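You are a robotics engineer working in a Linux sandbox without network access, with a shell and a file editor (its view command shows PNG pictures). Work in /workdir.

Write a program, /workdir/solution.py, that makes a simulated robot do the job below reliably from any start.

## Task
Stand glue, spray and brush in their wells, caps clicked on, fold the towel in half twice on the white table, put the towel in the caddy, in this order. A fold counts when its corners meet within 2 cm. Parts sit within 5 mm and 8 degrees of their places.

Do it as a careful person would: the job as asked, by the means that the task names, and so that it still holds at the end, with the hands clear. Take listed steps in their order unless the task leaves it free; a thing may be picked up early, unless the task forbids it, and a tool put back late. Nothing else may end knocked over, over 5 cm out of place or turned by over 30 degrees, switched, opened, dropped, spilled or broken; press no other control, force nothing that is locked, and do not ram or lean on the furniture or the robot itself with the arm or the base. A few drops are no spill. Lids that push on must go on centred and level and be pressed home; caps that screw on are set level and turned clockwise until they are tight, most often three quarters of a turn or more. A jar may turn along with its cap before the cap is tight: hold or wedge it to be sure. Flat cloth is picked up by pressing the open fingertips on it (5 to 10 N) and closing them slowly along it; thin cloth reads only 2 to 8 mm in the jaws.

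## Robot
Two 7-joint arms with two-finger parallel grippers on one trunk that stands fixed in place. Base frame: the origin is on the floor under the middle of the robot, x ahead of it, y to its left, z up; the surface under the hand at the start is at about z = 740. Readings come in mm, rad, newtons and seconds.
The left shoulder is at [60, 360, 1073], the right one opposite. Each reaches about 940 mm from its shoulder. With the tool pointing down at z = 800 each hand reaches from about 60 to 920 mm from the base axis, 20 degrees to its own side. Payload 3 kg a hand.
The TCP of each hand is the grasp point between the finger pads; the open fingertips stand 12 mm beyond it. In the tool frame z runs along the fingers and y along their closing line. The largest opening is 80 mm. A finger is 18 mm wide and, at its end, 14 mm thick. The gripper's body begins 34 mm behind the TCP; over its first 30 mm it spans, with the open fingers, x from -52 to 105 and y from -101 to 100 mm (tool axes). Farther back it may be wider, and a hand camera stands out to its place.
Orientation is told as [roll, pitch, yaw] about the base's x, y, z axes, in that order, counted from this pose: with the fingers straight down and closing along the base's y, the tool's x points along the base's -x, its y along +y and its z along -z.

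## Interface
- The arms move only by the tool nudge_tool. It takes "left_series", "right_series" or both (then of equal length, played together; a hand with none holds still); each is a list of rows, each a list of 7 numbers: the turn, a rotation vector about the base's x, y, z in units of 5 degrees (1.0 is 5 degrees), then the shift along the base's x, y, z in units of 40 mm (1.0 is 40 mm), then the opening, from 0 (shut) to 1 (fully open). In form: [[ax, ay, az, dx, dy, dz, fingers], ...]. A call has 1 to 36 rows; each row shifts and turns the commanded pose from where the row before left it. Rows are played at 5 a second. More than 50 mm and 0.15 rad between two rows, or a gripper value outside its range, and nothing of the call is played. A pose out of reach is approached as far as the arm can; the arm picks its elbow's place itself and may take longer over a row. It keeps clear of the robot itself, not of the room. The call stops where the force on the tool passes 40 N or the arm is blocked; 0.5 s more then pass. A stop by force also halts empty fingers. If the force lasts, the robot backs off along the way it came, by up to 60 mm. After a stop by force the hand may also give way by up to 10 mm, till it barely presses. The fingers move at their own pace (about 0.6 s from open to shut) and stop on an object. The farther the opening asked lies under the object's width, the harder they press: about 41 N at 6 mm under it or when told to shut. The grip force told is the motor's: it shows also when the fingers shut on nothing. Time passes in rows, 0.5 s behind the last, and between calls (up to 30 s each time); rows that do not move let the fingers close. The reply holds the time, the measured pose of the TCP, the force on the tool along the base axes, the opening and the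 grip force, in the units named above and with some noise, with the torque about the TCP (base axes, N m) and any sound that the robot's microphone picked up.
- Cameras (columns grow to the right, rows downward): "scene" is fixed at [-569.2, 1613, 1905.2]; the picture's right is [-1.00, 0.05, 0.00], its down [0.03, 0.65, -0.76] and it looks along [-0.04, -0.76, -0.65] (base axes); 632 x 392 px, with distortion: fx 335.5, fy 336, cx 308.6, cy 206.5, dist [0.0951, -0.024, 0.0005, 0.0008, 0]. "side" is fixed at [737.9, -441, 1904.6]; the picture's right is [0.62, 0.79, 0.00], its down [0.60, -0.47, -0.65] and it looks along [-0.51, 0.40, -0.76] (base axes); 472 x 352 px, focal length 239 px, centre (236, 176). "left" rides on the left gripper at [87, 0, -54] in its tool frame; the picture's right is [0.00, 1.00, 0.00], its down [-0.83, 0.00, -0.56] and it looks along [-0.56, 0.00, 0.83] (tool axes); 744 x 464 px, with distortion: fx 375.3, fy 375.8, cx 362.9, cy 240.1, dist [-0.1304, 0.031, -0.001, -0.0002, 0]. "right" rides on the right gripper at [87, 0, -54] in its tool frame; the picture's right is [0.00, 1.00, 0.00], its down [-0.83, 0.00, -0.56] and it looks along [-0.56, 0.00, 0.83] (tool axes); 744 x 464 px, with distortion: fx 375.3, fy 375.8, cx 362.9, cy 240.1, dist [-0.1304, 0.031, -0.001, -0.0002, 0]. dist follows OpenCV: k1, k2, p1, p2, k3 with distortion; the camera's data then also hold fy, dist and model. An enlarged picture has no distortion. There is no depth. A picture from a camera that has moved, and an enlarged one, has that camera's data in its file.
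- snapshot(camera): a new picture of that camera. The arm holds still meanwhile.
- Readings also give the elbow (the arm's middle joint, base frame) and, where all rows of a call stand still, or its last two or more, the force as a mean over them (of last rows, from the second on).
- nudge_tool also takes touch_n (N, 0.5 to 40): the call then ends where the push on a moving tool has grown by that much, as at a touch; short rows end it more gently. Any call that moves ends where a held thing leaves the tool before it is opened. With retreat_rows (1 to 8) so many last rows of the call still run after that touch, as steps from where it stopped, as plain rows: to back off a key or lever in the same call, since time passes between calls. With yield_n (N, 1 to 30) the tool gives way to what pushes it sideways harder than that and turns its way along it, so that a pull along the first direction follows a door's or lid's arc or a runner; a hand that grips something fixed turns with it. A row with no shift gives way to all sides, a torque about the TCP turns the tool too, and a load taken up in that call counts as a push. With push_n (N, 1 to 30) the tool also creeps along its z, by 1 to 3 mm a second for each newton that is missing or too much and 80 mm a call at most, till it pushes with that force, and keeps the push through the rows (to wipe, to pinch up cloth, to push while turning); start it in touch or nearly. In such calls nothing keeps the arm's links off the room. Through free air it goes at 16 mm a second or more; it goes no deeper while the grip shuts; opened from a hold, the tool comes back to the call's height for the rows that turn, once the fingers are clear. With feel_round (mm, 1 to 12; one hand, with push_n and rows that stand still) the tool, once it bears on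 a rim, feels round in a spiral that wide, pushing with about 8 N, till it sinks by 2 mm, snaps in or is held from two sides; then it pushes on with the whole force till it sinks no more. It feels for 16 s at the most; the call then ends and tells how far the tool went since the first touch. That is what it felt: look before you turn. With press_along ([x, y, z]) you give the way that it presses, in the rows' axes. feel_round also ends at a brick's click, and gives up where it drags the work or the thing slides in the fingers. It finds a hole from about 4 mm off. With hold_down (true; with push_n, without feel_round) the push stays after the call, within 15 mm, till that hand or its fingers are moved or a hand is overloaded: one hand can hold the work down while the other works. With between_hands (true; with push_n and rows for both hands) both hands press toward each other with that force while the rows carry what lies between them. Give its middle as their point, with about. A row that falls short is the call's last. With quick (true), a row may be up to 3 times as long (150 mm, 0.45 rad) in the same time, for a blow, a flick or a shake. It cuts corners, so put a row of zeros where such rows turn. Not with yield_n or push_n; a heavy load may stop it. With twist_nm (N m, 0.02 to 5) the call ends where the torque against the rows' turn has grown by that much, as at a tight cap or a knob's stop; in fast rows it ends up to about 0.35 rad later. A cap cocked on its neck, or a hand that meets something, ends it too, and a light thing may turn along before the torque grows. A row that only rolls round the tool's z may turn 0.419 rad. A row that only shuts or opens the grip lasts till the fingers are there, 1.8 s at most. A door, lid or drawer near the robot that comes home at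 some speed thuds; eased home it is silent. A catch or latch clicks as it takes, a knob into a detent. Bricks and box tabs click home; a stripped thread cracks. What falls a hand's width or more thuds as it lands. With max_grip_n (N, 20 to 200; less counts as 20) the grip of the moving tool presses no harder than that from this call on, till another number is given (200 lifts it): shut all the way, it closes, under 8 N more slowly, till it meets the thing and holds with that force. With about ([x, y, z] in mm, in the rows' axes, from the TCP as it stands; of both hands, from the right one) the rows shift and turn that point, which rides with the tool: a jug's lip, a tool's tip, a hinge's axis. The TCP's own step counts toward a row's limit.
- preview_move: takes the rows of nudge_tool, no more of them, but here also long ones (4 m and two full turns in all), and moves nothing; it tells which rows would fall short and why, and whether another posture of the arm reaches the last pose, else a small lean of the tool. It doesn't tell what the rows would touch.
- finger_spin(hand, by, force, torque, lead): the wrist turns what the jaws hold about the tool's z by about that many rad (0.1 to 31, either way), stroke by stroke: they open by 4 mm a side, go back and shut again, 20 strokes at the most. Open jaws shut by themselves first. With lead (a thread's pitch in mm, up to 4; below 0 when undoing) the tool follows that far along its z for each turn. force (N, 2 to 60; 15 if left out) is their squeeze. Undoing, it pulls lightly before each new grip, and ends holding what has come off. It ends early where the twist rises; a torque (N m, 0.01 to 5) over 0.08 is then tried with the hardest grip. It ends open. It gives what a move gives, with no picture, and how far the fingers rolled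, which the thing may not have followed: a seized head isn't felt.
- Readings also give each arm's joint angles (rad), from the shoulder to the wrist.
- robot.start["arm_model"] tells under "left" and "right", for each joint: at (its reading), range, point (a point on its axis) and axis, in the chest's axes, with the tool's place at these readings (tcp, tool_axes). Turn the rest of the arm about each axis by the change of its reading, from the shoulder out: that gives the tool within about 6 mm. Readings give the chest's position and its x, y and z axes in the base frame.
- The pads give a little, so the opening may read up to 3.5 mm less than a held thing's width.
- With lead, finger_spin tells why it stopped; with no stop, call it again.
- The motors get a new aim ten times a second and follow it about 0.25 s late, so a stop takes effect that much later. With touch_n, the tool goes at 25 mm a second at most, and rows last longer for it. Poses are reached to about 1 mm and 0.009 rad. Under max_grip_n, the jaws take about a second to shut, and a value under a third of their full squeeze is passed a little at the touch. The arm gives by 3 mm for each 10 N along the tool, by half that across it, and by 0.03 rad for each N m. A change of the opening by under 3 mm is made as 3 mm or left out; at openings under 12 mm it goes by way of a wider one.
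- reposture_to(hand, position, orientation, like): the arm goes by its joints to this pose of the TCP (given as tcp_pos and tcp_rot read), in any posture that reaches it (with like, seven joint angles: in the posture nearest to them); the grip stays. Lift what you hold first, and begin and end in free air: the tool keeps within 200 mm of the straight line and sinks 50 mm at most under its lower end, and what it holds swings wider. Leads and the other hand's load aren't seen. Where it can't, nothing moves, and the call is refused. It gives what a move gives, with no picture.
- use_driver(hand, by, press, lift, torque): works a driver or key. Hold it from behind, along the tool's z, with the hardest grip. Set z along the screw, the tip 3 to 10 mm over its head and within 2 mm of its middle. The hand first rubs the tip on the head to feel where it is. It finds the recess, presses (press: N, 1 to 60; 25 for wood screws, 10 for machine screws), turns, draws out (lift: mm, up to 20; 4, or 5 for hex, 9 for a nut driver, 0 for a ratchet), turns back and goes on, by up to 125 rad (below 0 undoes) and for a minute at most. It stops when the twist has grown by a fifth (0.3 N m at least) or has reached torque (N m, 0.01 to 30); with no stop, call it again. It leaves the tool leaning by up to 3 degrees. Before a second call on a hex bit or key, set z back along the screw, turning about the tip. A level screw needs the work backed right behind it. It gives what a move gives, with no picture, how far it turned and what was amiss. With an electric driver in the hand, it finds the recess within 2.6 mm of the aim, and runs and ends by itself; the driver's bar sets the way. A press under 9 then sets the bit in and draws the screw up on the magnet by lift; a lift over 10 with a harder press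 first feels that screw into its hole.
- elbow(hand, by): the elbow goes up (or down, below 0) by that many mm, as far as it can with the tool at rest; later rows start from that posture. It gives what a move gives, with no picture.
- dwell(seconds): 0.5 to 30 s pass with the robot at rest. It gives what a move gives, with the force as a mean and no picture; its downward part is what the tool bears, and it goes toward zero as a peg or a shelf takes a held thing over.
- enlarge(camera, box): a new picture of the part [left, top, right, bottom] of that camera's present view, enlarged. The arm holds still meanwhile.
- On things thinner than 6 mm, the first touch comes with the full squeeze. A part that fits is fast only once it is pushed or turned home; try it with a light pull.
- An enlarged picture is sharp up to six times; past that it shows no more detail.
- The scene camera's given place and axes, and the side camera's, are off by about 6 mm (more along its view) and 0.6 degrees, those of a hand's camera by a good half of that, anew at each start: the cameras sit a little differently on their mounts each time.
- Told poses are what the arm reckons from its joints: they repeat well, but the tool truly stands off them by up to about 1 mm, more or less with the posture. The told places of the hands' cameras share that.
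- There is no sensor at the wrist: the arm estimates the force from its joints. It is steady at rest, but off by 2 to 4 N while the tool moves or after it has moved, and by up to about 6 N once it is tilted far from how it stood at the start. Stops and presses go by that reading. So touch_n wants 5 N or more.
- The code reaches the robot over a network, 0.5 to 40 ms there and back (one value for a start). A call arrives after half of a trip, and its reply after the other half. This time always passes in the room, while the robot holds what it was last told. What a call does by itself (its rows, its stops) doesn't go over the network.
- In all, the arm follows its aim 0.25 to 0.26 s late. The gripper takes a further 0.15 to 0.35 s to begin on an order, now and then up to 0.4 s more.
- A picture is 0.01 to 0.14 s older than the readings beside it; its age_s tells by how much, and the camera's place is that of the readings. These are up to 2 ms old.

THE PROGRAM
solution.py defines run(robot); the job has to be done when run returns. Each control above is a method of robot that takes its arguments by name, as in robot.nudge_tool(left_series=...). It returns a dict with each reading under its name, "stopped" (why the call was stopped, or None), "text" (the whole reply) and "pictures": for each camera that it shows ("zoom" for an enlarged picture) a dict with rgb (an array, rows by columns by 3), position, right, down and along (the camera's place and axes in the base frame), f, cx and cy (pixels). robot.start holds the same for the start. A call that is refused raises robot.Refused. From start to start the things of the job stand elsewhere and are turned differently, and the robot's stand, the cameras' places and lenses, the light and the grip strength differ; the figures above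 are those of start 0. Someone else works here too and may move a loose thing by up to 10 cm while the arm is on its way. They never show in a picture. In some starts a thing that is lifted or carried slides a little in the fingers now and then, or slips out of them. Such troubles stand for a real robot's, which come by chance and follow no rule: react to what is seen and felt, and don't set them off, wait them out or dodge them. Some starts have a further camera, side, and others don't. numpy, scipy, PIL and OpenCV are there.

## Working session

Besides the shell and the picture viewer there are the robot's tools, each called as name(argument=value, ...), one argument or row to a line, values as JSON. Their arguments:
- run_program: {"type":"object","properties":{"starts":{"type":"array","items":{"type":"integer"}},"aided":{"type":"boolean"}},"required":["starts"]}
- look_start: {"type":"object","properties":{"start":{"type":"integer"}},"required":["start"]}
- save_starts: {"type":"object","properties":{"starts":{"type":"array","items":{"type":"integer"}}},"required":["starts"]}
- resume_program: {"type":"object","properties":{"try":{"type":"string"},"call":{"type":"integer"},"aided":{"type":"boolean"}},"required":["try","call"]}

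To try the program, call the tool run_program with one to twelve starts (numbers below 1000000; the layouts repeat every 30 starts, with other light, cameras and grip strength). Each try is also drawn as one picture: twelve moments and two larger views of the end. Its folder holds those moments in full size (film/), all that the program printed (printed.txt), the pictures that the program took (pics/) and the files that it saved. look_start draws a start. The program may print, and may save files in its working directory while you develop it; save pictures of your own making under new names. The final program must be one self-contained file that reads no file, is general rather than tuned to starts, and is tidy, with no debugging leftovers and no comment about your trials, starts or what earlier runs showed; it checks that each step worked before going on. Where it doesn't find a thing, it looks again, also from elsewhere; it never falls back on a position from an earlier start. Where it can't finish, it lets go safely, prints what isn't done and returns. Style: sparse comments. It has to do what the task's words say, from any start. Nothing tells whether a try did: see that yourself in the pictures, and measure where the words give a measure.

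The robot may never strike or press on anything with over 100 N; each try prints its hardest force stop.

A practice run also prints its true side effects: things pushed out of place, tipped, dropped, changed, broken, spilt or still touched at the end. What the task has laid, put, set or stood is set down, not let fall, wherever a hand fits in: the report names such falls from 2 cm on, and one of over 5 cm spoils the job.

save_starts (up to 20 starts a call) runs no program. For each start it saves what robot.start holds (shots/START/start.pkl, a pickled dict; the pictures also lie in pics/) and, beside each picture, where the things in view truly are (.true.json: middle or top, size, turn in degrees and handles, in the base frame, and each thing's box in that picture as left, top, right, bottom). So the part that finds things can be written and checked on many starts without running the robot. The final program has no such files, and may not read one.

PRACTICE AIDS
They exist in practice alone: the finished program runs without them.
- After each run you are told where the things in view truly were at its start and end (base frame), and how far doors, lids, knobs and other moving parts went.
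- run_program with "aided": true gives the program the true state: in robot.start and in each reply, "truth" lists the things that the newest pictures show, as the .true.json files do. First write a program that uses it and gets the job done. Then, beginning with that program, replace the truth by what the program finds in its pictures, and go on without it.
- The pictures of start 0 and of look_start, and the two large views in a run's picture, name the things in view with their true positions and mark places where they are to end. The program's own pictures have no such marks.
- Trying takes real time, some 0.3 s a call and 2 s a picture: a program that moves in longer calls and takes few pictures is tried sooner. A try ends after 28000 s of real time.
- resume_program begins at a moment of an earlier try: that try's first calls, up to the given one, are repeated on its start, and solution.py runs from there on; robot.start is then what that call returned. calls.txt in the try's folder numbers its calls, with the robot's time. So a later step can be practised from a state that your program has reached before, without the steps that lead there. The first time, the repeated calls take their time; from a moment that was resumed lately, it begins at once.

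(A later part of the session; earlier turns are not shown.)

```bash
cd /workdir && cp -r src dev/old/src_123 && python3 dev/an123.py | cut -c1-150; for d in runs/12[123]_*; do echo $d $(grep -E "^(OFF|TAKE|REL PACK|EVEN)" $d/log.txt | sed -E 's/TAKE (up|again) \[\[.*\]\] (\[[^]]*\]).*/\1\2/; s/REL PACKET spread ([0-9]+) \/ ([0-9]+).*/=> \2 ;/; s/EVEN.*//' | tr '\n' ' '); done
```

```text
122_start87  par 0  Ltop  -4.8 Lbot  -5.3  Rtop  -3.3 Rbot  -3.8 inset   38  z 756.5 r[0, -19, 1] F[-1.3, 1.8, 10.8] w 4.2 OK
118_start74  par 0  Ltop  -0.3 Lbot  -3.8  Rtop   3.8 Rbot   0.3 inset   38  z 756.7 r[0, -19, 1] F[0.1, 1.9, 12.4] w 4.3 OK
117_start56  par 0  Ltop  -6.2 Lbot  -3.7  Rtop  -4.0 Rbot  -1.6 inset   37  z 756.7 r[0, -19, 1] F[-0.9, 1.2, 11.5] w 4.4 OK
118_start68  par 0  Ltop -11.0 Lbot  -3.2  Rtop -11.0 Rbot  -3.3 inset   37  z 756.1 r[0, -19, 1] F[-1.9, 1.5, 11.4] w 4.4 OK
121_start72  par 0  Ltop  -3.1 Lbot  -3.1  Rtop  -2.5 Rbot  -2.5 inset   40  z 756.2 r[0, -19, 0] F[-0.6, 2.4, 10.3] w 4.2 OK
118_start75  par 0  Ltop  -2.4 Lbot  -2.9  Rtop  -2.0 Rbot  -2.5 inset   39  z 756.5 r[0, -19, -1] F[0.0, -1.1, 13.1] w 2.9 
121_start67  par 0  Ltop  -0.7 Lbot  -2.2  Rtop   0.2 Rbot  -1.3 inset   40  z 756.4 r[0, -19, 0] F[0.3, 2.8, 11.4] w 4.3 OK
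121_start74  par 0  Ltop  -3.7 Lbot  -2.2  Rtop  -3.4 Rbot  -2.0 inset   39  z 756.5 r[0, -19, 0] F[-0.4, 3.0, 11.4] w 4.2 OK
117_start64  par 0  Ltop  -2.6 Lbot  -2.1  Rtop  -1.8 Rbot  -1.3 inset   40  z 756.2 r[0, -18, 0] F[0.1, 3.4, 12.3] w 4.0 OK
118_start70  par 0  Ltop  -7.0 Lbot  -2.0  Rtop  -6.5 Rbot  -1.5 inset   38  z 756.3 r[0, -19, 0] F[1.1, 3.3, 10.0] w 4.1 OK
122_start83  par 0  Ltop  -9.9 Lbot  -1.7  Rtop -12.7 Rbot  -4.5 inset   40  z 756.4 r[0, -19, 0] F[0.7, 4.5, 14.1] w 5.9 OK
118_start72  par 0  Ltop  -3.1 Lbot  -1.6  Rtop  -1.9 Rbot  -0.4 inset   39  z 756.5 r[0, -19, 0] F[2.0, 1.8, 10.7] w 4.2 OK
122_start86  par 0  Ltop  -4.8 Lbot  -1.4  Rtop  -7.4 Rbot  -4.0 inset   39  z 756.3 r[0, -19, -1] F[-1.6, 1.4, 11.0] w 2.9 
122_start83  par 0  Ltop  -8.6 Lbot  -1.1  Rtop  -7.5 Rbot  -0.0 inset   39  z 756.5 r[0, -19, 0] F[0.2, 3.7, 14.2] w 4.2 OK
118_start66  par 0  Ltop  -4.5 Lbot  -0.5  Rtop  -2.3 Rbot   1.7 inset   38  z 756.4 r[0, -19, 1] F[1.6, 1.4, 10.6] w 4.0 OK
122_start80  par 0  Ltop  -5.8 Lbot  -0.3  Rtop  -3.6 Rbot   1.9 inset   39  z 756.2 r[0, -19, 1] F[-1.8, 0.2, 10.7] w 4.1 OK
121_start57  par 0  Ltop  -4.6 Lbot  -0.2  Rtop  -4.2 Rbot   0.3 inset   40  z 756.6 r[0, -19, 0] F[-0.9, 2.4, 13.3] w 4.4 OK
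118_start66  par 0  Ltop  -3.1 Lbot  -0.1  Rtop  -3.7 Rbot  -0.7 inset   38  z 756.7 r[0, -19, 0] F[-0.2, 1.8, 11.6] w 2.2 
117_start49  par 0  Ltop   1.6 Lbot   0.1  Rtop   2.1 Rbot   0.6 inset   38  z 756.7 r[0, -19, 0] F[-1.0, 1.9, 14.7] w 3.5 OK
122_start89  par 0  Ltop   0.9 Lbot   0.4  Rtop   2.1 Rbot   1.6 inset   39  z 756.0 r[0, -19, 0] F[0.6, 2.2, 13.3] w 4.0 OK
121_start40  par 0  Ltop  -1.7 Lbot   0.8  Rtop   1.6 Rbot   4.1 inset   39  z 756.5 r[0, -19, 1] F[-2.5, 3.4, 11.2] w 3.8 OK
121_start69  par 0  Ltop  -1.1 Lbot   0.9  Rtop   0.8 Rbot   2.8 inset   39  z 756.4 r[0, -19, 0] F[-1.0, 2.8, 13.7] w 4.3 OK
118_start68  par 0  Ltop  -1.6 Lbot   1.4  Rtop  -0.0 Rbot   2.9 inset   37  z 756.1 r[0, -19, 1] F[-0.3, 1.4, 14.8] w 2.2 
122_start82  par 0  Ltop  -3.2 Lbot   1.8  Rtop  -1.6 Rbot   3.4 inset   37  z 756.0 r[0, -19, 0] F[-1.4, 1.5, 10.7] w 3.8 OK
122_start82  par 0  Ltop  -2.4 Lbot   2.1  Rtop  -1.7 Rbot   2.8 inset   37  z 756.0 r[0, -19, 1] F[1.4, 2.9, 13.1] w 5.2 OK
118_start71  par 0  Ltop  -1.8 Lbot   2.2  Rtop  -0.0 Rbot   3.9 inset   37  z 756.6 r[0, -19, 1] F[-1.9, 1.6, 13.1] w 3.5 OK
122_start88  par 0  Ltop  -2.3 Lbot   2.6  Rtop  -3.5 Rbot   1.5 inset   37  z 756.5 r[0, -19, -1] F[-2.8, -0.2, 12.7] w 3.7 OK
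118_start77  par 0  Ltop  -3.5 Lbot   5.9  Rtop  -1.2 Rbot   8.2 inset   31  z 756.7 r[0, -19, 0] F[0.6, 1.7, 8.9] w 2.7 
122_start83  par 1  Ltop  -2.1 Lbot -11.1  Rtop  -0.5 Rbot  -9.5 inset   39  z 756.5 r[0, -19, 0] F[1.4, 2.0, 12.9] w 2.1 
122_start87  par 1  Ltop  -0.6 Lbot  -9.1  Rtop   1.6 Rbot  -6.9 inset   37  z 756.3 r[0, -19, 0] F[-0.7, 0.4, 10.0] w 4.1 OK
122_start86  par 1  Ltop   3.1 Lbot  -7.9  Rtop   3.0 Rbot  -8.0 inset   38  z 756.2 r[0, -19, -1] F[-1.2, 0.9, 11.0] w 2.2 
122_start78  par 1  Ltop  -2.2 Lbot  -7.7  Rtop   0.9 Rbot  -4.6 inset   38  z 755.7 r[0, -19, 1] F[-0.4, 1.9, 10.5] w 3.0 
118_start70  par 1  Ltop  -1.4 Lbot  -7.4  Rtop  -0.7 Rbot  -6.7 inset   40  z 756.4 r[0, -19, 0] F[1.5, 3.8, 13.0] w 2.2 
121_start61  par 1  Ltop  -2.9 Lbot  -6.4  Rtop  -2.9 Rbot  -6.4 inset   38  z 756.5 r[0, -19, -1] F[2.0, 4.8, 11.6] w 2.4 
121_start59  par 1  Ltop  -1.3 Lbot  -5.8  Rtop  -1.2 Rbot  -5.7 inset   40  z 756.3 r[0, -19, 0] F[-1.7, 0.1, 9.9] w 4.0 OK
122_start85  par 1  Ltop   1.2 Lbot  -5.3  Rtop   1.7 Rbot  -4.8 inset   40  z 756.3 r[0, -19, -1] F[-0.7, 2.0, 11.6] w 3.6 OK
122_start85  par 1  Ltop   1.7 Lbot  -5.3  Rtop   1.8 Rbot  -5.2 inset   38  z 756.2 r[0, -19, 0] F[-0.1, 1.8, 9.9] w 2.8 
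118_start77  par 1  Ltop  -1.6 Lbot  -5.1  Rtop  -0.0 Rbot  -3.5 inset   37  z 756.4 r[0, -19, 0] F[-0.7, 1.9, 12.2] w 3.0 
122_start86  par 1  Ltop   0.1 Lbot  -4.4  Rtop  -0.9 Rbot  -5.4 inset   39  z 756.2 r[0, -19, -1] F[-1.4, 1.4, 12.0] w 2.2 
118_start75  par 1  Ltop  -5.1 Lbot  -4.2  Rtop  -6.7 Rbot  -5.7 inset   38  z 756.4 r[0, -19, -1] F[-0.8, 2.7, 14.3] w 2.9 
122_start88  par 1  Ltop   1.9 Lbot  -4.1  Rtop   2.9 Rbot  -3.1 inset   37  z 756.5 r[0, -19, 0] F[-2.3, 0.5, 13.1] w 3.1 
118_start75  par 1  Ltop   0.1 Lbot  -3.9  Rtop   1.7 Rbot  -2.3 inset   39  z 756.1 r[0, -19, 0] F[0.5, 1.5, 16.2] w 2.9 
118_start67  par 1  Ltop  -0.0 Lbot  -3.5  Rtop   0.6 Rbot  -2.9 inset   40  z 756.5 r[0, -19, 1] F[0.1, 2.3, 10.2] w 4.3 OK
121_start52  par 1  Ltop   2.6 Lbot  -2.9  Rtop   4.9 Rbot  -0.6 inset   36  z 756.5 r[0, -19, 0] F[-1.1, 2.4, 13.6] w 3.1 
122_start78  par 1  Ltop  -2.9 Lbot  -2.9  Rtop  -2.6 Rbot  -2.6 inset   40  z 755.8 r[0, -19, 0] F[-1.5, 2.6, 10.5] w 4.2 OK
122_start84  par 1  Ltop   1.0 Lbot  -2.8  Rtop   3.7 Rbot  -0.1 inset   39  z 756.9 r[0, -19, -3] F[-1.7, 3.4, 9.8] w 3.1 
121_start60  par 1  Ltop   0.8 Lbot  -2.7  Rtop  -0.2 Rbot  -3.7 inset   37  z 756.9 r[0, -19, 0] F[0.0, 3.3, 14.0] w 3.6 OK
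118_start69  par 1  Ltop   1.1 Lbot  -1.9  Rtop   2.3 Rbot  -0.7 inset   42  z 756.4 r[0, -19, 0] F[0.2, 2.6, 14.5] w 2.9 
118_start69  par 1  Ltop   1.2 Lbot  -1.8  Rtop   2.0 Rbot  -1.0 inset   39  z 756.5 r[0, -19, 0] F[0.0, -0.3, 11.7] w 2.9 
118_start69  par 1  Ltop   3.7 Lbot  -0.8  Rtop   5.4 Rbot   0.9 inset   39  z 756.4 r[0, -19, 1] F[-0.7, 2.5, 12.1] w 2.9 
121_start49  par 1  Ltop   2.6 Lbot  -0.4  Rtop   4.1 Rbot   1.1 inset   37  z 756.9 r[0, -19, 0] F[0.1, 2.9, 13.0] w 3.2 
123_start61  par 1  Ltop   4.2 Lbot  -0.3  Rtop   0.5 Rbot  -4.0 inset   37  z 756.2 r[0, -19, 0] F[1.3, 0.6, 10.3] w 3.8 OK
122_start79  par 1  Ltop   2.4 Lbot  -0.1  Rtop   4.5 Rbot   2.0 inset   40  z 756.2 r[0, -19, 1] F[-2.1, 1.2, 13.4] w 3.0 
122_start81  par 1  Ltop  -0.4 Lbot   0.1  Rtop   0.8 Rbot   1.3 inset   39  z 755.6 r[0, -19, 0] F[-1.8, 2.4, 12.5] w 3.0 
123_start81  par 1  Ltop   4.4 Lbot   1.4  Rtop   0.1 Rbot  -2.9 inset   36  z 756.0 r[0, -19, 0] F[0.0, 1.9, 12.2] w 4.2 OK
123_start40  par 1  Ltop   8.0 Lbot   4.5  Rtop   5.3 Rbot   1.8 inset   40  z 756.6 r[0, -19, 1] F[0.4, 3.7, 12.3] w 3.8 OK
123_start57  par 1  Ltop   9.0 Lbot   5.0  Rtop   4.8 Rbot   0.8 inset   38  z 756.5 r[0, -19, 1] F[-1.5, 2.8, 12.7] w 11.6 OK
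123_start72  par 1  Ltop  11.1 Lbot   5.1  Rtop   3.4 Rbot  -2.6 inset   39  z 756.4 r[0, -19, -1] F[2.8, 0.7, 10.4] w 3.4 
123_start59  par 1  Ltop   5.2 Lbot   5.7  Rtop  -0.3 Rbot   0.2 inset   38  z 756.2 r[0, -19, -1] F[0.0, 2.2, 9.4] w 4.3 OK
123_start67  par 1  Ltop   6.8 Lbot   5.8  Rtop  -0.5 Rbot  -1.5 inset   39  z 756.5 r[0, -19, 0] F[-1.4, -1.1, 10.6] w 11.7 OK
123_start49  par 1  Ltop  10.5 Lbot   6.5  Rtop   7.2 Rbot   3.2 inset   39  z 756.8 r[0, -19, 1] F[1.5, 0.8, 11.6] w 3.8 OK
123_start52  par 1  Ltop  10.5 Lbot   6.5  Rtop   9.7 Rbot   5.7 inset   37  z 756.9 r[0, -19, 1] F[-0.9, 3.6, 13.4] w 4.2 OK
123_start60  par 1  Ltop   9.1 Lbot   9.1  Rtop   3.4 Rbot   3.3 inset   40  z 756.7 r[0, -19, 1] F[-1.9, 3.5, 12.6] w 11.1 OK
runs/121_start40 TAKE shut [[8, 18, 3], [8, 16, 1], [2, 25, 3], [2, 25, 2]] [4.1, 3.8] [10, 0] up[3.8, 3.8] TAKE open [[7, 32, 3], [7, 30, 1], [7, 29, 3], [7, 29, 3]] [27.8, 3.8] [2, 1] again[4.6, 3.8] TAKE up2 [[2, 46, 3], [2, 45, 1], [-2, 46, 3], [-1, 47, 3]] [4.6, 3.8] [-1, 1] => 13 ;
runs/121_start49 TAKE shut [[5, 17, 2], [4, 17, 1], [2, 24, 3], [2, 23, 1]] [2.9, 4.2] [13, -1] up[3.2, 4.2] TAKE open [[2, 30, 3], [2, 29, 1], [3, 31, 3], [3, 31, 1]] [28.2, 4.2] [1, 0] again[3.5, 4.2] TAKE up2 [[-6, 50, 3], [-5, 48, 1], [-2, 48, 3], [-2, 47, 1]] [3.5, 4.2] [0, 0] => 15 ;
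runs/121_start52 TAKE shut [[9, 17, 13], [9, 17, 1], [1, 23, 3], [0, 24, 1]] [3.1, 3.9] [12, -1] up[3.1, 3.9] TAKE open [[6, 21, 13], [6, 21, 1], [2, 19, 3], [1, 20, 1]] [44.2, 3.9] [1, -1] again[3.9, 3.9] TAKE up2 [[-6, 42, 12], [-5, 38, 1], [-8, 49, 4], [-7, 36, 1]] [3.6, 3.9] [-1, 0] => 19 ;
runs/121_start57 TAKE shut [[7, 18, 15], [7, 17, 1], [5, 24, 3], [6, 23, 2]] [4.4, 4.1] [11, 0] up[4.4, 4.1] TAKE open [[6, 22, 15], [6, 21, 1], [9, 21, 3], [9, 20, 3]] [34.3, 4.1] [1, -1] again[4.4, 4.1] TAKE up2 [[-2, 42, 15], [-2, 42, 1], [0, 40, 2], [1, 39, 2]] [4.4, 4.1] [-1, -1] => 20 ;
runs/121_start59 TAKE shut [[6, 14, 2], [6, 13, 1], [5, 26, 5], [6, 25, 5]] [4.0, 4.0] [10, 0] up[4.0, 4.0] TAKE open [[3, 19, 2], [3, 18, 1], [5, 27, 5], [6, 26, 5]] [33.8, 4.0] [1, 0] again[4.0, 4.0] TAKE up2 [[-8, 41, 2], [-6, 39, 1], [-2, 41, 4], [0, 40, 4]] [4.0, 4.0] [-3, -1] => 13 ;
runs/121_start60 TAKE shut [[4, 18, 3], [5, 17, 1], [5, 31, 3], [5, 29, 1]] [3.6, 4.0] [11, -1] up[3.6, 4.0] TAKE open [[1, 22, 3], [2, 20, 1], [5, 29, 3], [5, 26, 1]] [43.7, 4.0] [0, -2] again[3.9, 4.0] TAKE up2 [[-10, 43, 4], [-8, 39, 1], [-4, 49, 3], [-3, 39, 1]] [3.9, 4.0] [-1, -1] => 23 ;
runs/121_start61 TAKE shut [[8, 13, 6], [8, 13, 4], [8, 25, 3], [8, 24, 1]] [2.8, 4.2] [10, -1] up[2.4, 4.2] TAKE open [[7, 16, 6], [7, 15, 4], [12, 17, 3], [12, 17, 1]] [44.1, 4.2] [1, -2] again[3.8, 4.2] TAKE up2 [[-11, 43, 7], [-6, 42, 4], [5, 34, 3], [9, 24, 1]] [3.8, 4.2] [-1, -2] => 17 ;
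runs/121_start64
runs/121_start67 TAKE shut [[6, 19, 3], [6, 19, 1], [4, 22, 3], [4, 22, 1]] [4.3, 4.3] [11, 1] up[4.3, 4.3] TAKE open [[4, 34, 3], [5, 32, 1], [7, 26, 3], [7, 27, 1]] [28.1, 4.3] [0, 0] again[4.3, 4.3] TAKE up2 [[0, 50, 3], [0, 49, 1], [-3, 48, 3], [-2, 49, 1]] [4.3, 4.3] [-2, 1] => 11 ;
runs/121_start69 TAKE shut [[10, 19, 2], [9, 19, 1], [2, 23, 2], [3, 24, 1]] [4.6, 4.1] [13, -1] up[4.3, 4.1] TAKE open [[9, 20, 3], [8, 20, 1], [4, 19, 2], [4, 20, 1]] [44.4, 4.1] [1, 0] again[5.2, 4.1] TAKE up2 [[-2, 40, 2], [-2, 40, 1], [-5, 36, 3], [-4, 36, 1]] [5.2, 4.1] [1, 0] => 10 ;
runs/121_start72 TAKE shut [[6, 16, 3], [7, 17, 2], [3, 25, 2], [5, 25, 1]] [4.2, 4.2] [10, -2] up[4.2, 4.2] TAKE open [[6, 28, 4], [7, 28, 2], [6, 32, 2], [7, 32, 1]] [28.1, 4.2] [0, 0] again[4.8, 4.2] TAKE up2 [[0, 44, 3], [1, 45, 1], [-6, 57, 2], [-4, 57, 1]] [4.8, 4.2] [-1, -1] => 16 ;
runs/121_start74 TAKE shut [[7, 17, 4], [8, 16, 1], [3, 25, 6], [4, 25, 4]] [4.2, 4.0] [10, -4] up[4.2, 4.0] TAKE open [[6, 20, 4], [7, 20, 1], [7, 22, 6], [7, 22, 4]] [34.1, 4.0] [0, -6] again[4.7, 4.0] TAKE up2 [[-3, 40, 3], [-2, 41, 1], [-3, 42, 5], [-2, 42, 3]] [4.7, 4.0] [-1, -1] => 12 ;
runs/122_start78 up[3.0, 4.2] again[3.4, 4.2] => 14 ; up[4.2, 4.2] again[4.2, 4.2] => 13 ;
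runs/122_start79 up[3.0, 3.9] again[3.6, 4.0] => 14 ;
runs/122_start80 up[4.1, 4.4] again[4.4, 4.4] => 17 ;
runs/122_start81 up[3.0, 3.9] again[3.6, 3.9] => 17 ;
runs/122_start82 up[3.8, 4.2] again[4.2, 4.2] => 18 ; up[5.2, 4.2] again[4.5, 4.2] => 13 ;
runs/122_start83 up[2.1, 1.8] again[2.4, 1.8] => 252 ; up[5.9, 3.8] again[4.2, 3.8] => 33 ; up[4.2, 3.8] again[4.2, 3.8] => 16 ;
runs/122_start84 up[3.1, 4.0] again[3.8, 4.0] => 22 ;
runs/122_start85 up[2.8, 4.1] again[3.6, 4.1] => 16 ; up[3.6, 4.2] again[3.6, 4.2] => 20 ;
runs/122_start86 up[2.2, 3.8] again[3.4, 3.9] => 26 ; up[2.9, 3.9] again[3.9, 3.9] => 22 ; up[2.2, 4.0] again[3.8, 4.0] => 41 ;
runs/122_start87 up[4.2, 3.9] again[4.2, 3.9] => 15 ; up[4.1, 4.1] again[4.2, 4.1] => 19 ;
runs/122_start88 up[3.7, 4.1] again[4.4, 4.1] => 16 ; up[3.1, 4.1] again[3.4, 4.1] => 17 ;
runs/122_start89 up[4.0, 4.2] again[4.4, 4.2] => 15 ;
runs/123_start40 OFF 6 up[3.8, 3.5] => 18 ;
runs/123_start49 OFF 9 up[3.8, 3.8] => 34 ;
runs/123_start52 OFF 6 up[4.2, 2.1] => 28 ;
runs/123_start57 OFF 9 up[11.6, 3.7] => 125 ;
runs/123_start59 OFF 6 up[4.3, 4.0] => 16 ;
runs/123_start60 OFF 9 up[11.1, 4.3] => 153 ;
runs/123_start61 OFF 6 up[3.8, 3.8] => 25 ;
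runs/123_start67 OFF 9 up[11.7, 4.3] => 109 ;
runs/123_start69
runs/123_start72 OFF 9 up[3.4, 4.2] OFF 4 up[7.8, 3.0] => 36 ;
runs/123_start81 OFF 6 up[4.2, 3.9] => 15 ;
runs/123_start89
```

```bash
cd /workdir && for d in runs/11[578]_*; do echo $d $(grep -E "^(OFF|TAKE|REL PACK|REL look|EVEN|FLAT)" $d/log.txt | sed -E 's/TAKE (up|again) \[\[.*\]\] (\[[^]]*\]).*/\1\2/; s/REL PACKET spread ([0-9]+) \/ ([0-9]+).*/=> \1\/\2 ;/; s/REL look spread ([0-9]+) \/ ([0-9]+).*/L\2/; s/EVEN.*//; s/FLAT at call [0-9]+ ([0-9]+).*/t\1/' | tr '\n' ' '); done; for d in runs/122_*; do echo $d $(grep -E "^(REL PACK|REL look|FLAT|STOWED|IN TRAY)" $d/log.txt | sed -E 's/REL PACKET spread ([0-9]+) \/ ([0-9]+).*/=> \1\/\2 ;/; s/REL look spread ([0-9]+) \/ ([0-9]+).*/L\1\/\2/; s/EVEN.*//; s/FLAT at call [0-9]+ ([0-9]+).*/t\1/; s/STOWED at call [0-9]+ ([0-9]+).*/S\1/; s/IN TRAY .* ([0-9]+)\..*$/E\1/' | tr '\n' ' '); done
```

```text
runs/115_start54 t418 TAKE right [[22, 2, 3], [23, 1, 1], [22, 1, 2], [20, 1, 1]] [43.7, 2.5] [1, -2] TAKE left [[7, 20, 3], [7, 20, 1], [5, 25, 2], [6, 23, 1]] [6.5, 2.5] [9, -2] up[2.8, 2.5] => 32/32 ; t815 TAKE right [[18, 3, 19], [17, 2, 1], [18, 2, 12], [18, 2, 1]] [43.7, 3.7] [2, -1] TAKE left [[10, 19, 22], [6, 19, 1], [2, 26, 12], [0, 27, 1]] [7.4, 3.7] [13, -1] up[2.2, 3.7] TAKE left [[13, 13, 20], [13, 10, 1], [-12, 40, 12], [-14, 40, 1]] [4.3, 3.7] [15, 0] up[4.0, 3.7] => 45/50 ; t1511 TAKE right [[17, 2, 6], [16, 4, 5], [18, 2, 2], [17, 2, 1]] [44.0, 3.7] [1, -1] TAKE left [[4, 19, 5], [4, 20, 5], [4, 24, 2], [4, 22, 1]] [7.1, 3.7] [11, -1] up[2.8, 3.7] => 28/29 ; t2181 TAKE right [[17, 4, 16], [16, 4, 4], [18, 2, 7], [18, 1, 1]] [43.4, 4.0] [-1, -2] TAKE left [[8, 18, 16], [8, 18, 4], [3, 24, 7], [4, 23, 1]] [5.3, 4.0] [9, -2] up[3.4, 4.0] => 22/25 ; t2556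 TAKE right [[16, 3, 20], [17, 2, 3], [18, 3, 4], [18, 3, 1]] [44.0, 6.8] [1, -2] TAKE left [[5, 20, 20], [6, 19, 3], [4, 24, 6], [4, 25, 1]] [2.5, 6.2] [13, -3] up[2.5, 6.2] TAKE left [[-3, 26, 20], [-3, 27, 3], [11, 11, 7], [12, 11, 1]] [7.8, 6.2] [13, 2] up[2.8, 6.2] => 110/110 ; t3234 TAKE right [[19, 3, 7], [19, 3, 1], [18, 3, 14], [19, 3, 4]] [43.7, 4.0] [2, -2] TAKE left [[11, 16, 8], [12, 15, 1], [2, 28, 14], [1, 28, 3]] [5.9, 4.0] [12, -2] up[2.8, 4.0] => 18/18 ; L18 L18 L18
runs/115_start55 t342 TAKE right [[18, 1, 3], [18, 1, 1], [20, 3, 12], [20, 3, 1]] [43.8, 4.2] [2, 0] TAKE left [[8, 15, 3], [9, 13, 1], [3, 26, 11], [3, 25, 1]] [2.1, 4.2] [12, 0] up[2.4, 4.2] TAKE left [[-11, 40, 2], [-8, 40, 1], [8, 22, 11], [8, 18, 1]] [2.8, 4.2] [16, 2] up[2.8, 4.2] => 47/47 ;
runs/115_start56 t326 TAKE right [[17, 4, 13], [18, 3, 1], [17, 2, 11], [18, 2, 1]] [44.0, 4.1] [1, -1] TAKE left [[8, 18, 13], [9, 17, 1], [-2, 35, 12], [3, 26, 1]] [3.3, 4.1] [11, -1] up[3.3, 4.1] => 19/25 ; t485 TAKE right [[16, 4, 14], [15, 4, 1], [18, 3, 10], [18, 3, 1]] [43.7, 4.1] [0, 0] TAKE left [[6, 17, 14], [6, 17, 1], [3, 25, 9], [3, 25, 1]] [3.0, 4.1] [10, 0] up[3.0, 4.1] => 21/23 ; L23 L22 L25
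runs/115_start57 t271 TAKE right [[15, 2, 3], [16, 1, 1], [16, 5, 5], [17, 5, 1]] [43.9, 3.7] [1, -3] TAKE left [[7, 15, 3], [8, 14, 1], [2, 27, 5], [3, 27, 1]] [3.7, 3.7] [11, -3] up[3.7, 3.7] => 9/9 ; L9 L9 L8
runs/115_start58 t276 TAKE right [[16, 1, 5], [16, 1, 1], [19, 2, 14], [20, 2, 1]] [44.1, 4.2] [3, -1] TAKE left [[6, 16, 5], [8, 12, 1], [4, 26, 14], [6, 22, 1]] [2.7, 4.2] [15, -2] up[2.7, 4.2] => 25/25 ; t550 TAKE right [[18, 2, 3], [19, 2, 1], [17, 1, 6], [16, 2, 5]] [44.1, 4.2] [1, 1] TAKE left [[3, 19, 3], [4, 19, 1], [3, 24, 6], [3, 22, 5]] [2.3, 4.2] [11, 1] up[2.3, 4.2] TAKE left [[1, 20, 3], [1, 25, 1], [10, 24, 5], [15, 16, 5]] [3.0, 4.2] [13, -1] up[3.0, 4.2] => 26/26 ; t959 TAKE right [[16, 3, 3], [17, 3, 1], [15, 4, 5], [15, 4, 5]] [43.7, 4.2] [3, 0] TAKE left [[8, 15, 4], [8, 16, 1], [3, 24, 3], [2, 25, 4]] [4.2, 4.2] [13, 0] up[4.2, 4.2] => 12/12 ; L12 L13 L12
runs/115_start59 t282 TAKE right [[16, 1, 6], [16, 1, 1], [17, 5, 7], [17, 5, 1]] [43.9, 4.0] [0, -1] TAKE left [[9, 13, 5], [9, 13, 1], [2, 29, 8], [2, 28, 1]] [4.0, 4.0] [10, -1] up[4.0, 4.0] => 8/9 ; L9 L10 L10
runs/115_start60 t307 TAKE right [[15, 4, 3], [16, 4, 1], [16, 3, 3], [17, 2, 1]] [43.8, 4.3] [0, -1] TAKE left [[7, 17, 3], [8, 17, 1], [0, 26, 3], [1, 26, 1]] [4.3, 4.3] [11, -1] up[4.2, 4.3] => 9/9 ; L9 L9 L8
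runs/115_start61 t307 TAKE right [[18, -1, 3], [17, -1, 1], [19, 3, 3], [19, 3, 1]] [43.8, 3.8] [0, -2] TAKE left [[7, 14, 3], [7, 14, 1], [-1, 31, 3], [0, 31, 1]] [5.2, 3.8] [12, -2] up[4.9, 3.8] => 22/23 ; t595 TAKE right [[17, 0, 7], [17, -1, 1], [17, 6, 6], [18, 5, 4]] [44.1, 4.2] [0, -2] TAKE left [[7, 15, 7], [7, 14, 1], [2, 28, 4], [3, 27, 3]] [4.2, 4.2] [12, -2] up[4.2, 4.2] => 8/11 ; L11 L12 L17
runs/115_start62 t616 TAKE right [[16, 1, 14], [17, 1, 1], [17, 3, 6], [16, 3, 5]] [44.0, 4.0] [1, 1] TAKE left [[5, 19, 14], [6, 19, 1], [5, 24, 6], [4, 24, 5]] [3.2, 4.0] [13, 1] up[3.2, 4.0] => 28/28 ;
runs/115_start63 t430 TAKE right [[17, 2, 3], [16, 2, 1], [18, 3, 12], [18, 3, 1]] [44.0, 4.0] [2, -1] TAKE left [[9, 15, 3], [9, 14, 1], [5, 24, 12], [5, 24, 1]] [4.4, 4.0] [11, -1] up[4.4, 4.0] => 8/9 ; L9 L10 L16
runs/115_start64 t413 TAKE right [[19, 2, 3], [19, 2, 1], [18, 2, 10], [20, 2, 1]] [43.8, 4.0] [1, -1] TAKE left [[10, 17, 3], [10, 17, 1], [5, 25, 10], [4, 25, 1]] [8.5, 4.0] [12, -1] up[3.0, 4.0] => 104/104 ; t663 TAKE right [[16, 4, 14], [18, 4, 1], [24, 5, 6], [25, 4, 1]] [44.0, 3.8] [-1, -1] TAKE left [[6, 19, 14], [7, 19, 1], [6, 25, 6], [7, 24, 1]] [5.0, 3.8] [12, -1] up[5.0, 3.8] => 20/24 ; L24 L23 L23
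runs/115_start65 t297 TAKE right [[17, 1, 3], [17, 1, 1], [16, 5, 12], [17, 4, 1]] [44.0, 3.9] [0, -1] TAKE left [[7, 16, 3], [9, 15, 1], [2, 28, 11], [6, 26, 1]] [3.6, 3.9] [8, -1] up[3.4, 3.9] => 28/28 ; t576 TAKE right [[17, 2, 7], [16, 1, 6], [18, 3, 21], [18, 3, 7]] [44.0, 3.9] [1, -2] TAKE left [[6, 18, 6], [5, 16, 6], [3, 23, 21], [3, 23, 7]] [2.5, 3.9] [12, -2] up[2.5, 3.9] TAKE left [[4, 22, 7], [3, 22, 6], [11, 15, 21], [12, 11, 7]] [5.6, 3.9] [12, -2] up[2.2, 3.9] TAKE left [[-3, 31, 9], [-2, 28, 7], [18, 11, 21], [21, 6, 7]] [11.2, 3.9] [10, -2] up[3.9, 3.9] => 49/51 ; t1005 TAKE right [[17, 2, 6], [16, 1, 5], [17, 4, 25], [19, 4, 11]] [44.0, 3.9] [0, -1] TAKE left [[7, 17, 6], [7, 16, 5], [6, 33, 25], [7, 25, 11]] [8.1, 3.9] [12, -1] up[3.9, 3.9] => 32/32 ; L32 L33 L28
runs/117_start46
runs/117_start49 t93 TAKE left [[6, 18, 3], [6, 18, 1], [3, 21, 13], [3, 21, 1]] [3.5, 3.8] [11, -1] up[3.5, 3.8] => 8/9 ;
runs/117_start51
runs/117_start54 t236 TAKE left [[7, 20, 3], [6, 19, 1], [6, 22, 7], [5, 22, 5]] [7.4, 5.9] [10, -1] up[6.8, 5.9] TAKE back [[4, 4, 3], [4, 3, 1], [1, 3, 7], [1, 3, 5]] [43.7, 43.7] [-1, -3] TAKE left [[6, 17, 3], [6, 18, 1], [4, 20, 7], [3, 19, 5]] [5.6, 4.7] [12, -2] up[5.3, 4.7] TAKE back [[5, 0, 3], [5, 1, 1], [1, -1, 7], [1, -2, 5]] [44.3, 43.7] [0, -1] TAKE left [[3, 19, 3], [2, 19, 1], [5, 18, 7], [5, 18, 5]] [7.4, 7.4] [8, -3] up[4.0, 7.4] => 9/9 ;
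runs/117_start55
runs/117_start56 t219 TAKE left [[8, 14, 12], [10, 15, 8], [4, 25, 4], [4, 26, 1]] [4.4, 4.1] [12, -2] up[4.4, 4.1] => 14/19 ;
runs/117_start57
runs/117_start58
runs/117_start59
runs/117_start62 t150 TAKE left [[8, 16, 3], [10, 15, 1], [3, 24, 5], [3, 24, 3]] [4.4, 4.0] [12, 1] up[4.4, 4.0] => 9/10 ;
runs/117_start64 t158 TAKE left [[8, 14, 4], [8, 14, 2], [4, 24, 6], [4, 24, 5]] [4.2, 4.0] [10, -1] up[4.0, 4.0] => 6/9 ;
runs/117_start65
runs/118_start66 t521 t939 TAKE left [[9, 16, 10], [8, 16, 1], [5, 25, 6], [5, 24, 5]] [2.2, 3.8] [10, -2] up[2.2, 3.8] TAKE back [[-5, 10, 10], [-5, 13, 1], [11, 0, 6], [15, -5, 6]] [41.2, 40.8] [0, 0] TAKE left [[9, 10, 10], [9, 10, 1], [2, 19, 5], [2, 18, 5]] [2.2, 4.0] [10, -3] up[2.2, 4.0] TAKE back [[-7, 8, 10], [-8, 9, 1], [2, 0, 5], [3, -3, 5]] [41.2, 41.2] [0, -1] TAKE left [[11, 10, 10], [11, 9, 1], [1, 24, 5], [4, 21, 5]] [3.6, 4.8] [10, -2] up[3.6, 4.8] => 40/41 ; t1279 TAKE left [[9, 14, 8], [10, 14, 1], [3, 25, 9], [4, 25, 1]] [4.0, 3.8] [12, -2] up[4.0, 3.8] => 10/11 ; L11 L12 L15
runs/118_start67 t515 TAKE left [[11, 14, 4], [10, 12, 2], [6, 25, 7], [6, 24, 5]] [4.3, 3.9] [10, 0] up[4.3, 3.9] => 12/13 ; L13 L13 L13
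runs/118_start68 t603 TAKE left [[7, 18, 3], [7, 17, 1], [4, 23, 6], [3, 23, 5]] [2.2, 4.4] [13, 0] up[2.2, 4.4] TAKE back [[-3, 11, 3], [-3, 10, 1], [-1, 3, 6], [1, 0, 6]] [41.4, 41.4] [1, -1] TAKE left [[1, 29, 1], [6, 16, 1], [-7, 29, 3], [-4, 22, 8]] [3.1, 4.4] [12, -3] up[3.1, 4.4] TAKE back [[-7, 26, 1], [1, 3, 1], [0, 4, 3], [2, -3, 8]] [40.9, 41.4] [1, -3] TAKE left [[7, 9, 1], [5, 15, 1], [3, 22, 9], [0, 24, 1]] [3.7, 4.4] [10, -4] up[3.5, 4.4] => 27/27 ; t1087 t1384 TAKE left [[8, 15, 4], [9, 14, 1], [0, 27, 11], [0, 27, 3]] [4.4, 4.4] [9, 0] up[4.4, 4.4] => 22/23 ; L23 L23 L27
runs/118_start69 t431 TAKE left [[8, 17, 5], [8, 17, 4], [3, 23, 6], [2, 23, 1]] [2.9, 3.8] [11, -1] up[2.9, 3.8] TAKE back [[4, 3, 6], [5, 2, 4], [2, 2, 6], [1, 2, 1]] [40.9, 40.9] [1, 0] TAKE left [[5, 16, 5], [5, 16, 3], [-1, 28, 6], [-1, 25, 1]] [3.8, 4.6] [14, 0] up[3.2, 4.6] TAKE back [[7, -1, 6], [7, -1, 4], [0, 7, 6], [2, 4, 1]] [41.2, 40.6] [0, 0] TAKE left [[3, 15, 5], [3, 15, 4], [4, 20, 6], [3, 19, 1]] [2.9, 3.5] [15, 0] up[2.9, 3.5] TAKE back [[-5, 2, 6], [-5, 2, 4], [-8, 1, 7], [-9, 1, 1]] [40.9, 40.6] [1, 0] TAKE left [[9, 14, 5], [9, 14, 3], [6, 20, 7], [6, 18, 1]] [11.9, 4.1] [11, 0] up[11.6, 4.1] TAKE back [[10, -4, 6], [10, -5, 4], [-2, 6, 6], [-1, 2, 1]] [40.6, 41.2] [1, -1] TAKE left [[4, 17, 6], [4, 17, 4], [6, 19, 6], [5, 18, 1]] [11.6, 4.1] [12, -1] up[9.0, 4.1] => 43/43 ; t873 TAKE left [[10, 17, 6], [12, 16, 2], [5, 23, 3], [6, 23, 1]] [2.9, 4.1] [15, 0] up[2.9, 4.1] TAKE back [[-3, 9, 6], [-1, 8, 2], [0, 2, 3], [1, 2, 1]] [40.9, 41.2] [1, 0] TAKE left [[10, 11, 5], [11, 10, 2], [5, 19, 3], [6, 17, 1]] [2.9, 4.6] [14, 0] up[2.6, 4.6] TAKE back [[5, 2, 6], [6, -1, 2], [-4, 10, 3], [-4, 7, 1]] [40.6, 40.6] [0, 0] TAKE left [[7, 15, 6], [8, 12, 2], [6, 17, 3], [5,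 16, 1]] [11.6, 4.6] [12, 0] up[11.3, 4.6] TAKE back [[11, -6, 6], [13, -9, 2], [3, 1, 3], [3, -1, 1]] [41.2, 40.6] [1, -1] TAKE left [[5, 16, 6], [5, 15, 2], [5, 19, 3], [4, 17, 1]] [12.2, 4.1] [16, 1] up[11.9, 4.1] TAKE back [[3, -1, 6], [3, -2, 2], [-2, 5, 4], [-3, 3, 1]] [40.9, 41.2] [1, 0] TAKE left [[4, 17, 5], [3, 18, 2], [6, 20, 3], [6, 19, 1]] [12.2, 4.1] [14, 0] up[9.3, 4.1] => 105/105 ; t1324 TAKE left [[8, 17, 3], [8, 17, 3], [2, 24, 5], [2, 24, 6]] [2.9, 3.8] [13, -1] up[2.9, 3.8] TAKE back [[-2, 5, 3], [-2, 5, 3], [1, 4, 6], [1, 2, 6]] [40.9, 40.9] [0, 0] TAKE left [[10, 12, 2], [10, 11, 2], [3, 20, 6], [3, 22, 6]] [5.5, 4.3] [15, -1] up[2.3, 4.6] TAKE back [[2, 3, 4], [5, 0, 3], [-16, 25, 6], [-13, 20, 6]] [41.2, 41.5] [1, 0] TAKE left [[11, 9, 4], [15, 2, 3], [9, 11, 6], [9, 11, 6]] [10.7, 4.3] [13, -1] up[3.5, 4.3] => 26/26 ;
runs/118_start70 t364 TAKE left [[-4, 19, 3], [3, 7, 3], [6, 19, 9], [7, 15, 1]] [5.5, 0.0] [10, 0] up[2.2, 0.0] TAKE back [[-5, 10, 2], [5, -5, 4], [7, 11, 8], [8, 7, 1]] [41.4, 41.4] [0, 1] TAKE left [[10, 1, 4], [10, 1, 2], [9, 16, 9], [9, 15, 1]] [6.3, 4.1] [13, 2] up[2.2, 4.1] TAKE back [[-1, 2, 4], [-1, 4, 2], [8, -2, 9], [8, -3, 1]] [41.1, 41.1] [2, 2] TAKE left [[7, 8, 3], [9, 3, 3], [4, 21, 8], [4, 22, 1]] [5.5, 4.4] [12, 2] up[2.2, 4.4] TAKE back [[2, -4, 3], [3, -8, 3], [6, 0, 7], [5, 2, 1]] [41.4, 41.4] [2, 1] TAKE left [[4, 11, 3], [8, 7, 3], [0, 25, 6], [0, 26, 1]] [4.8, 4.1] [10, 1] up[3.0, 4.1] TAKE back [[-6, 1, 3], [-3, -3, 3], [-2, 5, 7], [-2, 6, 1]] [41.1, 41.1] [-1, -1] TAKE left [[6, 12, 3], [7, 11, 3], [2, 28, 8], [2, 28, 2]] [5.9, 3.7] [12, 1] up[4.8, 3.7] => 13/13 ; t818 t1295 TAKE left [[7, 15, 3], [7, 15, 2], [4, 26, 8], [4, 26, 6]] [4.4, 3.3] [10, 1] up[4.1, 3.3] => 8/10 ; L10 L10 L11
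runs/118_start71 t319 TAKE left [[8, 20, 3], [7, 21, 1], [5, 20, 3], [4, 20, 1]] [3.5, 4.2] [14, 1] up[3.5, 4.2] => 17/17 ; L17 L16 L20
runs/118_start72 t321 TAKE left [[8, 14, 9], [8, 14, 7], [4, 25, 7], [5, 25, 1]] [4.2, 3.8] [10, -1] up[4.2, 3.8] => 7/13 ; L13 L13 L13
runs/118_start73
runs/118_start74 t388 TAKE left [[9, 17, 3], [10, 15, 1], [3, 23, 6], [2, 24, 4]] [4.3, 4.3] [12, -4] up[4.3, 4.3] => 13/13 ; L13 L13 L19
runs/118_start75 t328 TAKE left [[9, 15, 5], [9, 13, 4], [6, 24, 3], [5, 25, 1]] [3.2, 4.5] [14, 0] up[2.9, 4.5] TAKE back [[-7, 16, 5], [-7, 15, 3], [8, 0, 3], [8, 1, 1]] [41.0, 41.3] [0, 0] TAKE left [[9, 7, 5], [9, 10, 4], [3, 27, 3], [5, 21, 1]] [7.0, 3.8] [12, 0] up[3.5, 3.8] => 32/32 ; t756 TAKE left [[9, 15, 20], [6, 15, 9], [2, 24, 3], [3, 24, 1]] [2.9, 3.5] [13, -1] up[2.9, 3.5] TAKE back [[9, -6, 17], [9, -6, 9], [-7, 11, 1], [-7, 13, 1]] [41.0, 40.6] [2, 0] TAKE left [[7, 14, 19], [6, 13, 9], [6, 21, 1], [6, 20, 1]] [2.6, 3.8] [12, -1] up[2.9, 3.8] TAKE back [[6, -4, 18], [7, -4, 9], [-7, 11, 1], [-8, 11, 1]] [41.0, 41.0] [1, 1] TAKE left [[0, 22, 20], [5, 14, 9], [11, 13, 1], [12, 12, 1]] [7.7, 4.2] [12, 0] up[3.8, 4.2] => 22/23 ; t1151 TAKE left [[10, 14, 6], [10, 14, 4], [3, 28, 7], [2, 28, 2]] [3.5, 3.8] [15, 1] up[2.9, 3.8] TAKE back [[3, 11, 7], [5, 7, 4], [-6, 17, 8], [-7, 15, 2]] [41.0, 41.0] [1, 0] t1306
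runs/118_start76
runs/118_start77 t814 TAKE left [[9, 16, 4], [8, 16, 1], [3, 25, 3], [2, 24, 1]] [3.0, 4.2] [12, 0] up[3.0, 4.2] TAKE back [[1, 0, 5], [3, -2, 1], [-11, 20, 3], [-12, 20, 1]] [41.0, 41.0] [1, 0] TAKE left [[-4, 27, 6], [4, 10, 1], [7, 16, 3], [7, 16, 1]] [3.4, 4.2] [13, 0] up[3.4, 4.2] TAKE back [[-5, 8, 5], [4, -9, 1], [3, -2, 3], [3, -2, 1]] [40.7, 41.4] [0, -2] TAKE left [[8, 12, 7], [7, 15, 1], [4, 28, 3], [3, 26, 1]] [5.3, 4.2] [12, -2] up[3.4, 4.2] TAKE back [[3, 9, 5], [2, 10, 1], [-2, 22, 1], [-1, 5, 2]] [40.7, 41.4] [2, 1] TAKE left [[4, 10, 6], [5, 10, 1], [2, 15, 6], [3, 14, 1]] [3.4, 4.6] [12, -1] up[3.4, 4.6] TAKE back [[7, -11, 6], [8, -11, 1], [-4, -3, 2], [-4, -3, 1]] [40.7, 40.7] [-1, -1] TAKE left [[3, 17, 6], [4, 17, 1], [3, 23, 5], [5, 22, 1]] [3.8, 4.9] [12, -1] up[3.4, 4.9] => 30/31 ; t1289 TAKE left [[2, 31, 4], [4, 21, 6], [7, 23, 8], [7, 22, 6]] [3.0, 3.8] [10, -2] up[2.7, 3.8] TAKE back [[-3, 18, 4], [-2, 6, 6], [3, 6, 10], [4, 4, 6]] [40.7, 41.0] [0, -2] TAKE left [[5, 14, 6], [5, 14, 4], [2, 23, 6], [3, 21, 6]] [3.0, 4.6] [10, -1] up[3.0, 4.6] TAKE back [[4, -4, 6], [3, -3, 4], [1, 1, 9], [1, -1, 6]] [41.0, 41.4] [1, 0] TAKE left [[5, 14, 5], [5, 13, 3], [3, 21, 9], [4, 22, 7]] [11.4, 4.2] [10, -1] up[10.6, 4.2] TAKE back [[3, -1, 5], [3, -2, 3], [1, 10, 9], [1, 10, 6]] [40.7, 41.0] [1, -1]
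runs/122_start78 S185 t356 => 14/14 ; t608 => 13/13 ; L13/13 L13/13 L15/15 E758
runs/122_start79 S191 t386 => 13/14 ; L13/14 L14/14 L10/11 E534
runs/122_start80 S211 t316 t1257 => 17/17 ; L17/17 L16/16 L16/16 E1413
runs/122_start81 S190 t285 => 16/17 ; L16/17 L15/16 L17/19 E453
runs/122_start82 S209 t693 => 17/18 ; t1322 => 11/13 ; L11/13 L13/14 L18/18 E1482
runs/122_start83 S182 t392 => 252/252 ; t650 => 28/33 ; t1052 => 12/16 ; t1337
runs/122_start84 S182 t535 => 22/22 ; L22/22 L23/23 L26/26 E699
runs/122_start85 S189 t377 => 13/16 ; t542 => 20/20 ; L20/20 L21/21 L25/25 E711
runs/122_start86 S198 t287 => 26/26 ; t838 => 14/22 ; t1096 => 40/41 ;
runs/122_start87 S178 t339 => 14/15 ; t539 => 14/19 ; L14/19 L12/17 L6/13 E699
runs/122_start88 S213 t355 t551 => 15/16 ; t883 => 17/17 ; L17/17 L17/17 L14/14 E1037
runs/122_start89 S182 t282 => 15/15 ; L15/15 L15/15 L10/11 E439
```

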